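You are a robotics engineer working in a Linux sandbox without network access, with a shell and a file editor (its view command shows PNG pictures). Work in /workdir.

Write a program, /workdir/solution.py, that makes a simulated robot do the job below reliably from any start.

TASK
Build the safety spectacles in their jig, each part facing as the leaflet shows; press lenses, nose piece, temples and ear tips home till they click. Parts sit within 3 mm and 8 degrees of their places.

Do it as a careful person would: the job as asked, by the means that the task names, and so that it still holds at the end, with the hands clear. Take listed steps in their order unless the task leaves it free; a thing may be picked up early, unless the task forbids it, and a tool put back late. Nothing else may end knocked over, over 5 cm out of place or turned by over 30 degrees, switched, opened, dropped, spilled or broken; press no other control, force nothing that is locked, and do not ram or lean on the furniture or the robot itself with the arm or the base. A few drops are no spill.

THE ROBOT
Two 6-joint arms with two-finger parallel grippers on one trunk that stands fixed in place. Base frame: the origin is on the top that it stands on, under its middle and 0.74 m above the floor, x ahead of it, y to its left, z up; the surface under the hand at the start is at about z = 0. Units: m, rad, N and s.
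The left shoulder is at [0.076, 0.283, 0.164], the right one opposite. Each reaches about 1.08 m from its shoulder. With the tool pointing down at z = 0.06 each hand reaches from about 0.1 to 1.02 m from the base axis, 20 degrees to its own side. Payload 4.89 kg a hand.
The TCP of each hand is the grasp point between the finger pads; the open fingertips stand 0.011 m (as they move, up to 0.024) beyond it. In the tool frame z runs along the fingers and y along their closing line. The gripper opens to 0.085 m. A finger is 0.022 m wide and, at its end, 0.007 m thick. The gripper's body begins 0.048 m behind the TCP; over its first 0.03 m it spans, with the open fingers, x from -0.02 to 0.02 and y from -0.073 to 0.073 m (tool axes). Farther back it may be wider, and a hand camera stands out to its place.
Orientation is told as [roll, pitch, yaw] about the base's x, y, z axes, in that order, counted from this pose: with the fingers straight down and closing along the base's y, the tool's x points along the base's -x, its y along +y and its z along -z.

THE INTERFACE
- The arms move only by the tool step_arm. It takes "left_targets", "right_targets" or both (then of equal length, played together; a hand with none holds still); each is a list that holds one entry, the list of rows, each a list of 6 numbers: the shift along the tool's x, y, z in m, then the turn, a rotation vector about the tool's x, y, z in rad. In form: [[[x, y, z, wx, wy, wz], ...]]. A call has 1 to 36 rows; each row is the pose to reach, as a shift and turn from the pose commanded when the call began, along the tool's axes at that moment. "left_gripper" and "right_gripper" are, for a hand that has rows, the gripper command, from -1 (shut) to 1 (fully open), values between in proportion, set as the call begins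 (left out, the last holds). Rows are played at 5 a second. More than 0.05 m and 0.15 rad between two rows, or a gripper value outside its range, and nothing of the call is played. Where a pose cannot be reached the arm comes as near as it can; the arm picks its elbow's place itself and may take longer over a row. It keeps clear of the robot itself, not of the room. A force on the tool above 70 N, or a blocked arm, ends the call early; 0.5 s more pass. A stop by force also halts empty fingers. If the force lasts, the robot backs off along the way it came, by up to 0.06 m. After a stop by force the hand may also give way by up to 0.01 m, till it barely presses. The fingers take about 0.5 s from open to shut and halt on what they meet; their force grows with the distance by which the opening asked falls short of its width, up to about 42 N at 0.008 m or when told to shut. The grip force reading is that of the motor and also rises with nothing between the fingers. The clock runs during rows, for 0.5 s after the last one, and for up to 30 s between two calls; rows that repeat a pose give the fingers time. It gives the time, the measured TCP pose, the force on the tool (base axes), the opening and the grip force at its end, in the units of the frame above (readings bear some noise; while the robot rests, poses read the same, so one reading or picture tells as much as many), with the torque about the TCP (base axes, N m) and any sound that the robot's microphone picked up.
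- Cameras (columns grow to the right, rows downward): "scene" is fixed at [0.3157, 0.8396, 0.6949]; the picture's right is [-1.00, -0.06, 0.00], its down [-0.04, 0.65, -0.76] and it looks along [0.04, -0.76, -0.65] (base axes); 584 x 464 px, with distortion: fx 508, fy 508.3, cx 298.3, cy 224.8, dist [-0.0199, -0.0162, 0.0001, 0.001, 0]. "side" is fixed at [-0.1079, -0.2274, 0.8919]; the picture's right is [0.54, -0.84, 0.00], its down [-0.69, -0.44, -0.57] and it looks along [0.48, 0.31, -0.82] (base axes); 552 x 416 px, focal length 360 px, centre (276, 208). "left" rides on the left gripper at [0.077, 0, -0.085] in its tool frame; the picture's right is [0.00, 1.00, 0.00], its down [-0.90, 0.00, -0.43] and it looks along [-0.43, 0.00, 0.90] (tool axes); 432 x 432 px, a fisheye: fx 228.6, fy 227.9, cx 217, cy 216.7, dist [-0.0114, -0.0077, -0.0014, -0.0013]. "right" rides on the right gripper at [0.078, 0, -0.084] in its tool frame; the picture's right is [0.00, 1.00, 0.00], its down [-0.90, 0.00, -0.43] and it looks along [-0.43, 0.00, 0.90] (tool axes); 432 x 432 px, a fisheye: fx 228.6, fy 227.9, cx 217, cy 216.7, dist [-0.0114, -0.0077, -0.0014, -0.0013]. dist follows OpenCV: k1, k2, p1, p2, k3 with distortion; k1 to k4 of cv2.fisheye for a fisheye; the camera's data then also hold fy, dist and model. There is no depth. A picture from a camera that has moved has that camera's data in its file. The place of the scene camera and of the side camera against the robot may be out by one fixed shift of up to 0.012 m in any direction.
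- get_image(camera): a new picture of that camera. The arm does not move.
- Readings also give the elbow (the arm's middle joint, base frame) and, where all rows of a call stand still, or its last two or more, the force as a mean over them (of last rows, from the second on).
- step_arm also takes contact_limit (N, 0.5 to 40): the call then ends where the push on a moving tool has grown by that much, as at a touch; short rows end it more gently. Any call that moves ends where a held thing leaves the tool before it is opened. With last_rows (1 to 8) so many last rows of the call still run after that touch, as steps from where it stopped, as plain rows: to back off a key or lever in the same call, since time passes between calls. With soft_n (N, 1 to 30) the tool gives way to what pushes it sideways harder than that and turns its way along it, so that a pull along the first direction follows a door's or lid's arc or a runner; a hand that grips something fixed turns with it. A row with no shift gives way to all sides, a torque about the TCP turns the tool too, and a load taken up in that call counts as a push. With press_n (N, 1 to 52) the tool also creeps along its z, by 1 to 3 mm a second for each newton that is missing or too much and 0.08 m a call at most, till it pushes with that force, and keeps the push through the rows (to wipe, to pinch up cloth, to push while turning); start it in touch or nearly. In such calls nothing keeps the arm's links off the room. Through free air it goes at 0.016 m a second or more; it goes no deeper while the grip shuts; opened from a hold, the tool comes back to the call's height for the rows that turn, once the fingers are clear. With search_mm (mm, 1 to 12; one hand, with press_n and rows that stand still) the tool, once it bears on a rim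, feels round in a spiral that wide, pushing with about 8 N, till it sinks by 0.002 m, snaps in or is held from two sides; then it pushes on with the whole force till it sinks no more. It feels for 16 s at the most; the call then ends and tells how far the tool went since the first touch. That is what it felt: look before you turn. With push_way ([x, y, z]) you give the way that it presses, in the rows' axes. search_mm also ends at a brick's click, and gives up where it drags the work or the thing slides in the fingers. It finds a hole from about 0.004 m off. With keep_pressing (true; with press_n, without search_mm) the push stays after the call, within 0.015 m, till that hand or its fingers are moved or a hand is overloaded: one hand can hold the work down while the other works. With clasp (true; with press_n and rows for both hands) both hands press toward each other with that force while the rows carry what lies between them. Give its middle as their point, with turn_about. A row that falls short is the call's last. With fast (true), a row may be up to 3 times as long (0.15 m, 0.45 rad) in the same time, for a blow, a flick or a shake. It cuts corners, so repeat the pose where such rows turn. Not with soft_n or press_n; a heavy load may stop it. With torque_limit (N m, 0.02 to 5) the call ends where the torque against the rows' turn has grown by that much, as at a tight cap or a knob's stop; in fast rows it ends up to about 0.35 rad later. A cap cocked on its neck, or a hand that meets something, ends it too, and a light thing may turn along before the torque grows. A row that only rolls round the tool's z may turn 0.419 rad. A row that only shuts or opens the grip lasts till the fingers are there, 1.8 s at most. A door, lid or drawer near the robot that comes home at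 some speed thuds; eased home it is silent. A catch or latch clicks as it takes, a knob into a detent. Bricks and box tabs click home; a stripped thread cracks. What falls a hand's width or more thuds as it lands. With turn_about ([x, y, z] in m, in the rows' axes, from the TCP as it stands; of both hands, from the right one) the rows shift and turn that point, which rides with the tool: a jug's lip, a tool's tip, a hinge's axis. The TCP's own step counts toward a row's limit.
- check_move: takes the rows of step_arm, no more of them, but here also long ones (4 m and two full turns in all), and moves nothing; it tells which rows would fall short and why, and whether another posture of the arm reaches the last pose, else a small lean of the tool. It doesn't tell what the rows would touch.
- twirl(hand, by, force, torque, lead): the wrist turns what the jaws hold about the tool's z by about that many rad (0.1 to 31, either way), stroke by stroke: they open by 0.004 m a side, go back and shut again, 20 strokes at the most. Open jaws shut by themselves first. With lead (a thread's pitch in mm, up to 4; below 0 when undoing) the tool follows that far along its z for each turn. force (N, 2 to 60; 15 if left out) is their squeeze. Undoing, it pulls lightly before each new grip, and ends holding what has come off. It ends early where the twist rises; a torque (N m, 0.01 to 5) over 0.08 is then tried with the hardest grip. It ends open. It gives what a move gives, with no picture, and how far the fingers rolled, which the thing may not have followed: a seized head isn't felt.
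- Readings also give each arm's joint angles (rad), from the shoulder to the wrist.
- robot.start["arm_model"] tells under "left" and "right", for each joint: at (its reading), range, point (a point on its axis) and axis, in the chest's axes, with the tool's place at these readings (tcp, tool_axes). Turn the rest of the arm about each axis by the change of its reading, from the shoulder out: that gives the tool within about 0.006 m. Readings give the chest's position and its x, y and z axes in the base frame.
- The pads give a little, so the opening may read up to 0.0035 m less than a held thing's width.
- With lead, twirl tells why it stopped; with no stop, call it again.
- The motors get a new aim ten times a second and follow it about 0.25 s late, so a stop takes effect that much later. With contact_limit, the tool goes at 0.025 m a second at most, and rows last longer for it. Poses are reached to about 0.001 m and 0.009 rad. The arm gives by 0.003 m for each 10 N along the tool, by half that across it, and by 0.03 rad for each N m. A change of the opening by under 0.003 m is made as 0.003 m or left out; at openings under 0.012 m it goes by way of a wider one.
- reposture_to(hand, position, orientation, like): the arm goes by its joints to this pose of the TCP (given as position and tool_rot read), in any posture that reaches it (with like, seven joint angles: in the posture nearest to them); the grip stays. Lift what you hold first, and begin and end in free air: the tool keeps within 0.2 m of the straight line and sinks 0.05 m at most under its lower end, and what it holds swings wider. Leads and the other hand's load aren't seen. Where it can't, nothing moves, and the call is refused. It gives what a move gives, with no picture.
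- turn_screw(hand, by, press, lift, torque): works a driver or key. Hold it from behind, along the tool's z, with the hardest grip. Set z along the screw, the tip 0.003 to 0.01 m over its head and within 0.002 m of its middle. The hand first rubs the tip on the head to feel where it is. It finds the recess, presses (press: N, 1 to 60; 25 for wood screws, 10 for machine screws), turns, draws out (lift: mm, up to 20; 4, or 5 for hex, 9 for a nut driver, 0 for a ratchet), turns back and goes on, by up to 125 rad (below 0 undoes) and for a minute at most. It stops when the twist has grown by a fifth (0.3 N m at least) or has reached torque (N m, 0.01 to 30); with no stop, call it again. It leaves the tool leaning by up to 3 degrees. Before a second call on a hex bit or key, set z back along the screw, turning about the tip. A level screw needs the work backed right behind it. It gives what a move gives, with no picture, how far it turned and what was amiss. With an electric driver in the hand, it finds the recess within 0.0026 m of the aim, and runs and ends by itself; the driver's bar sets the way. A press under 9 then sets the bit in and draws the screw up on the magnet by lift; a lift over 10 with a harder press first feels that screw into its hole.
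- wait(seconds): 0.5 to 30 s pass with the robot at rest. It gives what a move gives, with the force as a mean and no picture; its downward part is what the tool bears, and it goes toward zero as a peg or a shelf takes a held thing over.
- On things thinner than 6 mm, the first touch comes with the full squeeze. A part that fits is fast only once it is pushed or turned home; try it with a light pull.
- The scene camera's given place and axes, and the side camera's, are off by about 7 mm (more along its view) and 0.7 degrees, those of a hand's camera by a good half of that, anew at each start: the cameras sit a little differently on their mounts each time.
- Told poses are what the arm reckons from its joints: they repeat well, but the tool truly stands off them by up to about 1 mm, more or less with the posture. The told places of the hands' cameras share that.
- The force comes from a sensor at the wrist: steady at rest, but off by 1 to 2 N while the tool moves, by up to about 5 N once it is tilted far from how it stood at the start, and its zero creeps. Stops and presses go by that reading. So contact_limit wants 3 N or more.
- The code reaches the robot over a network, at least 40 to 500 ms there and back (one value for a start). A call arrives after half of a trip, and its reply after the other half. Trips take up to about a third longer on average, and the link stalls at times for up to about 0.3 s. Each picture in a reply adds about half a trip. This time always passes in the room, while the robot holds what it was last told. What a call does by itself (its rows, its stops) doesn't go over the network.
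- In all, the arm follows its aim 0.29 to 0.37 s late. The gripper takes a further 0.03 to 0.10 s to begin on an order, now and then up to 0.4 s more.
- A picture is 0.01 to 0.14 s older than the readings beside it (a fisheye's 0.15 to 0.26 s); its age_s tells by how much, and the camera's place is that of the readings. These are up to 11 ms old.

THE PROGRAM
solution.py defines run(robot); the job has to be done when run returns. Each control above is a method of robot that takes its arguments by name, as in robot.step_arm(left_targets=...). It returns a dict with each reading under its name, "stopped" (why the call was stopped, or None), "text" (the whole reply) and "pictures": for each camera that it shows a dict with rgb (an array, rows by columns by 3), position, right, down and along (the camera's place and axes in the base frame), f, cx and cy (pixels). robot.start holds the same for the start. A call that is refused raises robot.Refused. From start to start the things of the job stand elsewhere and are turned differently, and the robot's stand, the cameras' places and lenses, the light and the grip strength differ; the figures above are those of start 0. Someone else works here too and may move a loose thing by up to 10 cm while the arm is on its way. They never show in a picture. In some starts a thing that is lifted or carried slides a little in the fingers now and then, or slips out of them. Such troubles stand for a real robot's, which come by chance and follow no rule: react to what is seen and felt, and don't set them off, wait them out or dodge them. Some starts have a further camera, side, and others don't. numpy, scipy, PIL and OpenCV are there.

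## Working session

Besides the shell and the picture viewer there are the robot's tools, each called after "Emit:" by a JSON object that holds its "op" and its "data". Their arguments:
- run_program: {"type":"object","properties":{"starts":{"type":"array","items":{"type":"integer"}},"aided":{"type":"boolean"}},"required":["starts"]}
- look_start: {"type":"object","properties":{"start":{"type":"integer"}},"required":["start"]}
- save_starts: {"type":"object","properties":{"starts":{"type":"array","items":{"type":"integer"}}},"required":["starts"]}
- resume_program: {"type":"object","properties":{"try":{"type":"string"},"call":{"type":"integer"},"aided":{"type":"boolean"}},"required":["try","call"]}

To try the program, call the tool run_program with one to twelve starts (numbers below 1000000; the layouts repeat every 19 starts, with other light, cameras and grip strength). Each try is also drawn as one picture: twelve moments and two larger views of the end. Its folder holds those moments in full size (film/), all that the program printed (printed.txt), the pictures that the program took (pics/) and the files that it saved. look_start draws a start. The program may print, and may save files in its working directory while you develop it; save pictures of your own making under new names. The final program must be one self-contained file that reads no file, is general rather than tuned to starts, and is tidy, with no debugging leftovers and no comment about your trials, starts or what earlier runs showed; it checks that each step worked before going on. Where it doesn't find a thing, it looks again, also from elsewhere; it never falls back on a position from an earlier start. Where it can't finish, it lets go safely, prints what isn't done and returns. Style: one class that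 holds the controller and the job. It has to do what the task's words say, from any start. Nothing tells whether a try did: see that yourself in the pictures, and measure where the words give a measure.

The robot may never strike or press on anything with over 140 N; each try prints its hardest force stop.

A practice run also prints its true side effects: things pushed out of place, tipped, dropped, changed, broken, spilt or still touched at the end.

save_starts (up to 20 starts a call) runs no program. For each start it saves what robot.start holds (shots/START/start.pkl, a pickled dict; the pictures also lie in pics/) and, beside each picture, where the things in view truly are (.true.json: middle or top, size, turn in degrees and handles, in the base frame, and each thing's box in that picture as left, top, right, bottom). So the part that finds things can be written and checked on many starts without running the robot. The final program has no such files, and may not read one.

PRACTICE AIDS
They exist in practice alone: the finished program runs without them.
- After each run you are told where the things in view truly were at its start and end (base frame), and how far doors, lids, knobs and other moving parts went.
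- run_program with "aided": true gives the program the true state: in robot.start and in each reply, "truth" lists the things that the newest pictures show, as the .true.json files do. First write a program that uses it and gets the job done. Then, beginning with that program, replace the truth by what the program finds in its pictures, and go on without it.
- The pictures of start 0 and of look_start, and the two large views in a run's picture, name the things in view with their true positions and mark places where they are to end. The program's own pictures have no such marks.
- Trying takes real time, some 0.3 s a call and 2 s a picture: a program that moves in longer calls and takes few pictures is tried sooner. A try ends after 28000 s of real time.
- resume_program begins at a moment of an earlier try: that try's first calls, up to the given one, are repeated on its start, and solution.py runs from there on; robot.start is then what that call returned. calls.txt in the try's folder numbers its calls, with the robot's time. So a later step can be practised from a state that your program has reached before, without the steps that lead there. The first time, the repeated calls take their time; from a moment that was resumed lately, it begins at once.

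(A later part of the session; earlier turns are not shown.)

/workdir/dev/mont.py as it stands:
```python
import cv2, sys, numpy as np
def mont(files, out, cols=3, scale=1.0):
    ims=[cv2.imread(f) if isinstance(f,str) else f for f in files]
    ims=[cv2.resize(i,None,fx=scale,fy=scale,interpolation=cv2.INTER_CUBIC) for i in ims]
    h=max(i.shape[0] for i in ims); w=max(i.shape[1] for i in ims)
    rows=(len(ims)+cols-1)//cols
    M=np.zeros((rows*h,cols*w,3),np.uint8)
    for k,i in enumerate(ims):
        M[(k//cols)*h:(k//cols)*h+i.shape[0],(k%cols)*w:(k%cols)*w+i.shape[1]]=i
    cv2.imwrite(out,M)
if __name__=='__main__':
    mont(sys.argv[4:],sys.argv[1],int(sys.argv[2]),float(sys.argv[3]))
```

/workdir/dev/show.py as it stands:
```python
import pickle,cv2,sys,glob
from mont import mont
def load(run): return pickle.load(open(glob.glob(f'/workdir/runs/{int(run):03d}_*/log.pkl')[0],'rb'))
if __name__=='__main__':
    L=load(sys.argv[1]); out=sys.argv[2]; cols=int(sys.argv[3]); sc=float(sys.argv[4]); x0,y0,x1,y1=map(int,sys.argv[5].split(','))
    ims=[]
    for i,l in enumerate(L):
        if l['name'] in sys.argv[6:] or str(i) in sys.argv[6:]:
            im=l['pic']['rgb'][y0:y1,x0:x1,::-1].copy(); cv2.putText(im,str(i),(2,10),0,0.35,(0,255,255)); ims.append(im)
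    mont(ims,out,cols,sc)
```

```bash
cd /workdir; cat src/20_arm.py; cat dev/lib.py
```

```text
# ---------------------------------------------------------------- arm and hand

HANDS = ("left", "right")
OTHER = {"left": "right", "right": "left"}
DOWN = pose(axes=np.diag([-1.0, 1.0, -1.0]))
WIDEST = 0.085
SPARE = 0.007
CAMERA = np.array([0.0775, 0.0, -0.0845])


def hand_pose(place, yaw=0.0, lean=0.0):
    """A tool pose with the fingers down; a positive lean lowers the camera's side."""
    return pose(place) @ turn("z", yaw) @ turn("y", -lean) @ DOWN


def finger_reach(opening):
    """How far the fingertips stand beyond the TCP: they swing on an arc as they shut."""
    return np.sqrt(0.05715 ** 2 - (opening / 2 - 0.0053) ** 2) - 0.0328


def arm_build(model, chest):
    """The lengths and joint ranges of an arm, from the robot's description of it."""
    point, axis = np.array(model["point"]), np.array(model["axis"])
    side = np.sign(axis[0][2])
    across = side * axis[1]
    tool_z = np.array(model["tool_axes"])[2]
    wrist = point[6] + tool_z * ((point[5] - point[6]) @ tool_z)
    return SimpleNamespace(
        base=point[0] + chest, side=side, ranges=np.array(model["range"])[[0, 1, 3, 4, 5, 6]],
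        upper=norm(np.cross(point[3] - point[1], across)), fore=norm(np.cross(point[4] - point[3], across)),
        shoulder=(point[1] - point[0]) @ across, offset=(point[5] - point[0]) @ across,
        wrist=norm(wrist - point[5]), hand=norm(model["tcp"] - wrist))


def wrist_axes(arm, place, tool_z):
    """The wrist's place, the arm's bearing, its sideways axis and the middle wrist axis."""
    wrist = place - arm.hand * tool_z
    x, y = (wrist - arm.base)[:2]
    bearing = np.arctan2(y, x) - arm.side * np.arcsin(min(1.0, arm.offset / np.hypot(x, y)))
    across = np.array([-np.sin(bearing), np.cos(bearing), 0.0])
    middle = np.cross(tool_z, across)
    return wrist, bearing, across, middle / (norm(middle) + 1e-9)


def posture(arm, T):
    """The elbow-up posture at a tool pose: joints, their room to the limits, links as capsules."""
    tool_z = T[:3, 2]
    wrist, bearing, across, middle = wrist_axes(arm, T[:3, 3], tool_z)
    ahead, inward = np.array([across[1], -across[0], 0.0]), arm.side * across
    knuckle = wrist - arm.wrist * middle
    out, up = (knuckle - arm.base) @ ahead, (knuckle - arm.base)[2]
    bend = np.arccos(np.clip((out ** 2 + up ** 2 - arm.upper ** 2 - arm.fore ** 2)
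                             / (2 * arm.upper * arm.fore), -1, 1))
    lift = np.arctan2(out, up) - np.arctan2(arm.fore * np.sin(bend), arm.upper + arm.fore * np.cos(bend))
    joints = np.array([
        arm.side * bearing, lift, bend, lift + bend + np.arctan2(middle[2], middle @ ahead),
        np.arccos(np.clip(tool_z @ inward, -1, 1)), np.arctan2(T[:3, 1] @ middle, -T[:3, 0] @ middle)])
    room = min((joints - arm.ranges[:, 0]).min(), (arm.ranges[:, 1] - joints).min(),
               bend - 0.35, np.sin(joints[4]) - 0.3, 4 * ((wrist - arm.base) @ ahead - 0.08))
    elbow = arm.base + arm.upper * (np.sin(lift) * ahead + [0.0, 0.0, np.cos(lift)])
    forearm_end = knuckle - arm.offset * inward
    links = [(arm.base * [1, 1, 0], arm.base, 0.07),
             (arm.base, arm.base + (arm.shoulder + 0.02) * inward, 0.064),
             (arm.base + arm.shoulder * inward, elbow + arm.shoulder * inward, 0.052),
             (elbow, elbow + (arm.shoulder + 0.02) * inward, 0.064),
             (elbow, forearm_end, 0.044),
             (forearm_end - 0.025 * inward, knuckle, 0.044),
             (knuckle - 0.025 * middle, wrist, 0.044),
             (wrist - 0.025 * tool_z, T[:3, 3] - 0.105 * tool_z, 0.044)]
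    return SimpleNamespace(joints=joints, room=room, links=links)


def straight(A, B, stride=0.045):
    """Poses from A to B, a row apart, the last being B."""
    step = between(A, B)
    count = max(1, int(np.ceil(max(norm(step[:3]) / stride, norm(step[3:]) / 0.14))))
    return [nudge(A, step * k / count) for k in range(1, count + 1)]


def swing(arm, A, B):
    """Like straight, but the hand turns the way round that its last joint allows."""
    rolls = [posture(arm, T).joints[5] for T in (A, B)]
    count = max(len(straight(A, B)), int(abs(rolls[1] - rolls[0]) / 0.14))
    while True:
        way = [A]
        for share in np.arange(1, count + 1) / count:
            blend = A + share * (B - A)
            tool_z = blend[:3, 2] / norm(blend[:3, 2])
            middle = wrist_axes(arm, blend[:3, 3], tool_z)[3]
            unrolled = pose(blend[:3, 3], np.array([-middle, np.cross(middle, tool_z), tool_z]).T)
            way.append(unrolled @ turn("z", np.degrees(rolls[0] + share * (rolls[1] - rolls[0]))))
        rows = [T for before, after in zip(way, way[1:]) for T in straight(before, after)]
        if len(rows) == count or count > 60:
            return rows
        count += 1 + count // 8


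def filled(x, y, z, step, radius):
    """Balls (x, y, z, radius) that fill a box given by its three ranges in mm."""
    axes = [np.linspace(low + radius, high - radius, int(np.ceil((high - low - 2 * radius) / step)) + 1)
            for low, high in (x, y, z)]
    return np.array([(*place, radius) for place in itertools.product(*axes)]) * MM


# A finger, measured from the middle of its tip's inner edge, and what stays still on the hand.
FINGER = np.concatenate([filled((-11, 11), (0, 7), (-10, 0), 3, 0.5),
                         filled((-11, 11), (0, 7), (-38, -8), 4, 3.4),
                         filled((-8, 8), (5, 13.5), (-40, -6), 4, 4),
                         filled((-14, 14), (0, 32), (-58, -39), 7, 7)])
PALM = np.concatenate([filled((-20, 20), (-44, 44), (-105, -49), 12, 12),
                       filled((-16, 16), (-70, 70), (-78, -52), 12, 12),
                       filled((67, 102), (-19, 19), (-119, -82), 9, 9),
                       filled((36, 76), (-10, 10), (-128, -102), 10, 9)])


@functools.lru_cache(maxsize=500)
def finger_balls(opening):
    """Balls that fill both fingers at an opening, in the tool's axes."""
    finger = FINGER + [0, opening / 2, finger_reach(opening), 0]
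    knuckle = np.linspace([0, opening / 2 + 0.022, finger_reach(opening) - 0.05, 0.017],
                          [0, 0.057, -0.066, 0.017], 5)
    half = np.concatenate([finger, knuckle])
    return np.concatenate([half, half * [1, -1, 1, 1]])


def finger_blocks(opening):
    """The two fingers' ends as blocks, a little wider than they are."""
    half, tip = opening / 2 / MM + 0.3, finger_reach(opening) / MM
    return [block(-12, 12, side * half, side * (half + thick), tip - 45, tip - short)
            for side in (-1, 1) for thick, short in ((7.5, -0.7), (14, 5))]


def hand_balls(opening):
    return np.concatenate([finger_balls(opening), PALM])


def link_balls(links):
    return np.concatenate([np.linspace([*a, r], [*b, r], int(norm(b - a) / 0.025) + 2) for a, b, r in links])


def carry(T, balls):
    return np.column_stack([apply(T, balls[:, :3]), balls[:, 3]])


def solids(T, shape):
    """The boxes round a shape's pieces at the pose T, each as its pose and half sizes."""
    return [(T @ pose((piece.min(0) + piece.max(0)) / 2), (piece.max(0) - piece.min(0)) / 2) for piece in shape]


def packed(boxes):
    """Boxes as arrays: poses, half sizes and half extents along the base's axes."""
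    poses, half = (np.array(column) for column in zip(*boxes))
    return poses, half, (np.abs(poses[:, :3, :3]) @ half[..., None])[..., 0]


def clearance(balls, pack):
    """The least distance between balls and packed boxes, up to 0.04; below zero where they overlap."""
    poses, half, extent = pack
    low, high = (balls[:, :3] - balls[:, 3:]).min(0) - 0.04, (balls[:, :3] + balls[:, 3:]).max(0) + 0.04
    near = ((poses[:, :3, 3] + extent > low) & (poses[:, :3, 3] - extent < high)).all(1)
    out = np.abs((balls[:, :3] - poses[near, None, :3, 3]) @ poses[near, :3, :3]) - half[near, None]
    return (norm(np.maximum(out, 0), axis=2) + np.minimum(out.max(2), 0) - balls[:, 3]).min(initial=0.04)


def apart(some, others):
    """The least distance between two sets of balls."""
    return (cdist(some[:, :3], others[:, :3]) - some[:, 3:] - others[:, 3]).min()


POLE = solids(shift(-0.005, 0, 0.1) @ turn("y", -12), [block(-18, 18, -18, 18, 0, 700)])
POLE_PACK = packed(POLE)
TRUNK = POLE + solids(np.eye(4), [block(-44, 44, -44, 44, 0, 75), block(-100, 70, -28, 28, 75, 104)])
TRUNK_BALLS = link_balls([(np.array(a), np.array(b), radius) for a, b, radius in (
    ((0, 0, 0), (0, 0, 0.04), 0.05), ((-0.07, 0, 0.085), (0.045, 0, 0.085), 0.033),
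    ((0, 0, 0.1), (-0.13, 0, 0.7), 0.022))])
PARKED = {"left": hand_pose((0.47, 0.4, 0.42)), "right": hand_pose((0.47, -0.4, 0.42))}
# Raised and turned inward, an arm has its shoulder out of the way of what lies by its foot.
TUCKED = {"left": hand_pose((0.3, 0.1, 0.55)), "right": hand_pose((0.3, -0.1, 0.55))}


# ---------------------------------------------------------------- grips

@functools.cache
def skin(kind):
    """Points spread over and through a part."""
    pieces = []
    for piece in SHAPES[kind]:
        corners = piece[::3] if len(piece) > 16 else piece
        steps = int(np.ptp(piece, axis=0).max() / 0.002) + 2
        pieces.append(np.linspace(corners[:, None], corners[None], steps).reshape(-1, 3))
    points = np.concatenate(pieces)
    return points[np.unique(np.rint(points / 0.0015), axis=0, return_index=True)[1]]


@functools.cache
def grips(kind):
    """The ways to hold a part, each with the tool's pose in the part's axes, the width and a cost."""
    points, found = skin(kind), []
    for rank, (axis, spot, width, ideal, builds) in enumerate(HOLDS[kind]):
        for angle, side, depth in itertools.product(range(-180, 180, 15), (0, -3, 3, -5.5, 5.5, -8, 8),
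                                                    {ideal, 1.5, 3, 0.5 * ideal + 3}):
            tips = hand_pose(np.array(spot) * MM, 90 * (axis == "x"), angle) @ shift(side * MM, 0, depth * MM)
            x, y, z = apply(inverse(tips), points).T
            held = y[(np.abs(x) < 0.011) & (z < 0) & (z > -0.06)]
            if len(held) and abs(np.ptp(held) - width * MM) < 0.0016:
                tool = tips @ shift(0, (held.min() + held.max()) / 2, -finger_reach(np.ptp(held)))
                cost = 0.5 * rank + abs(depth - ideal) / ideal + (side / 8) ** 2
                found.append(SimpleNamespace(tool=tool, width=round(np.ptp(held), 4), builds=builds, cost=cost,
                                             group=(rank, angle)))
    return found


def roomy(kind, T, options, pack):
    """Those of the grips whose fingers have room round a part at T, shut and a little open."""
    steepest = 65 if kind in STANDING else 95
    return [grip for grip in options if 180 - tilt(T @ grip.tool) < steepest and all(
        clearance(carry(T @ grip.tool, finger_balls(grip.width + spare)), pack) > 0.0006 for spare in (0, SPARE))]


def centred(kind, tool, width):
    """A tool's pose in a part's axes, once the closing pads have squared the part up between them."""
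    T = inverse(tool)
    axis = T[:3, np.abs(T[1, :3]).argmax()]
    square = twist(np.concatenate([np.zeros(3), np.cross(axis * np.sign(axis[1]), (0, 1, 0))]))
    pad = shift(z=finger_reach(width) - 0.004)
    T = pad @ square @ inverse(pad) @ T
    x, y, z = apply(T, skin(kind)).T
    held = y[(np.abs(x) < 0.011) & (z < finger_reach(width))]
    return inverse(shift(y=-(held.min() + held.max()) / 2 if len(held) else 0.0) @ T)
import glob as _g
for _f in sorted(_g.glob('/workdir/src/*.py')): exec(compile(open(_f).read(),_f,'exec'))
from show import load
from mont import mont
from cam import View
def mkview(pic):
    R=np.array([pic['right'],pic['down'],pic['along']],float).T; u,_,vt=np.linalg.svd(R)
    op=np.zeros(pic['rgb'].shape[:2],np.float32); cv2.circle(op,(int(pic['cx']),int(pic['cy'])),int(pic['f']*1.02),1,-1)
    return SimpleNamespace(rgb=pic['rgb'].astype(np.float32),told=pose(pic['position'],u@vt),focal=np.array([pic['f'],pic['fy']]),centre=np.array([pic['cx'],pic['cy']]),dist=np.array(pic['dist']),open=op)
def draw(view,shape,T,sc=4,pad=15,col=(0,255,255)):
    i,j,s,n=outline(view,shape,T); C=np.concatenate(shape); uv=pixels(view,apply(T,C[i]+s*(C[j]-C[i])))
    lo=np.clip(uv.min(0)-pad,0,9999).astype(int); hi=(uv.max(0)+pad).astype(int)
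    im=cv2.resize(np.clip(view.rgb[lo[1]:hi[1],lo[0]:hi[0],::-1],0,255).astype(np.uint8),None,fx=sc,fy=sc,interpolation=cv2.INTER_CUBIC)
    for p in uv: cv2.circle(im,tuple(np.rint((p-lo+0.5)*sc-0.5).astype(int)),1,col,-1)
    return im
def shapefit(views,likes,build,x0,sig,reaches=(8,5,3,2,2,2)):
    """build(x)-> shape, list of camera-from-object poses"""
    x0=np.array(x0,float); x=x0.copy(); sig=np.array(sig,float)
    for reach in reaches:
        shape,Ts=build(x); C=np.concatenate(shape); obs=[]
        for v,l,T in zip(views,likes,Ts):
            i,j,s,n=outline(v,shape,T); uv=pixels(v,apply(T,C[i]+s*(C[j]-C[i]))); o,w,_=find_edges(v,l,uv,n,reach)
            obs.append((i,j,s,n,uv+o[:,None]*n,w))
        def res(x):
            shape,Ts=build(x); C=np.concatenate(shape)
            return np.concatenate([((pixels(v,apply(T,C[i]+s*(C[j]-C[i])))-t)*n).sum(1) for v,T,(i,j,s,n,t,w) in zip(views,Ts,obs)])
        W=np.concatenate([o[5] for o in obs]); r=res(x)
        J=np.array([(res(x+e)-r)/0.01 for e in np.diag(sig*0.01)]).T; dz=np.zeros(len(x))
        for _ in range(5):
            w=W/(1+((r+J@dz)/(0.25*reach))**2)
            H=J.T@(J*w[:,None])+np.eye(len(x)); dz=-np.linalg.solve(H,J.T@(w*r)+(x-x0)/sig)
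        x=x+dz*sig
    r=res(x); print('median px',np.median(np.abs(r[W>0.3])),'n',(W>0.3).sum(),'of',len(W))
    return x,np.sqrt(np.diag(np.linalg.inv(H)))*sig
import pickle,time,sys,re
ARM=eval(re.search(r'^ARM= (.*)$',open('/workdir/dev/base2.py').read(),re.M).group(1))
ARMS={h:arm_build(ARM[h],np.array([0,0,.164])) for h in HANDS}
TRUNKB=link_balls([(np.array([0,0,0.]),np.array([0,0,.04]),.05),(np.array([-.07,0,.085]),np.array([.045,0,.085]),.033),(np.array([0,0,.1]),np.array([-.13,0,.7]),.022)])
def oldview(l):
    b=[TRUNKB]
    for h in HANDS:
        b+=[link_balls(posture(ARMS[h],l['tool'][h]).links),carry(l['tool'][h],hand_balls(l['read'][h+'_width']))]
    v=make_view(l['pic'],np.concatenate(b)); v.hand=l['cam']; v.name=l['name']; return v
def alltruth(L):
    T={}
    for l in L:
        for t in l['truth'] or []: T[(t['name'],tuple(t.get('centre',())))]=t
    return [T[k] for k in sorted(T)]
def overlay(v,extra=None):
    im=v.rgb[:,:,::-1].copy(); im[v.open<0.5]=im[v.open<0.5]*0.6+[100,0,100]; return np.clip(im,0,255).astype(np.uint8)
def P3(T): return np.round(T[:3,3]*1000,1).tolist(),round(heading(T),1),round(tilt(T),1)
def rlog(run):
    import glob
    L=pickle.load(open(glob.glob('/workdir/runs/%s*/log.pkl'%run)[0],'rb')); last={}
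    for e in L:
        if 'left_position' in e['read']: last=e['read']
        else: e['read']=dict(last,**e['read'])
    return L
_GR={}
def builder(e):
    """an offline builder in the state of a logged picture"""
    start=dict(e['read']); start['arm_model']=ARM; start['chest position']=[0.0001,0,.164]
    b=SpectacleBuilder(SimpleNamespace(start=start))
    b.things=[SimpleNamespace(**t) for t in e['things']]; b.mounts=dict(e['mounts']); b.clutter=e['clutter']
    b.frame=([t for t in b.things if t.kind=='frame']+[None])[0]
    b.jig=([t for t in b.things if t.kind=='jig']+[None])[0]; b.robot.check_move=lambda **k:{'text':''}
    if e.get('held') and 'index' in e['held']: b.held=SimpleNamespace(**e['held'],part=b.things[e['held']['index']])
    for h in HANDS: b.openings[h]=min(start[h+'_width'],WIDEST)
    return b
def logview(e,b=None):
    b0=builder_light(e); p=dict(e['pic']); p['rgb']=cv2.imdecode(p['rgb'],1)
    v=make_view(p,b0); v.hand=e['kw']['camera']; v.n=e['n']
    if b: b.settle([v])
    else: seat_view(v,e['mounts'][v.hand])
    return v
def toolof(read,h): return pose(read[h+'_position'],Rotation.from_euler('xyz',read[h+'_tool_rot']).as_matrix())@DOWN
def builder_light(e):
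    b=[TRUNK_BALLS]
    for h in HANDS:
        T=toolof(e['read'],h); hb=carry(T,hand_balls(e['read'][h+'_width'])); b+=[link_balls(posture(ARMS[h],T).links),hb[hb[:,3]>.005] if e.get('held') and e['held']['hand']==h else hb]
    return np.concatenate(b)
NM={'safety lens':'lens','safety frame temple':'temple','safety frame front':'frame','temple holder':'holder'}
def truepose(t):
    k=NM.get(t['name'],t['name']); T=turn('z',t['yaw'])
    if k=='nose piece' and t['tilt']==15: T=T@turn('x',15)
    T[:3,3]=np.array(t['centre'])-centre(k,T)+([0,0,.003] if k=='temple' else 0); return T
```

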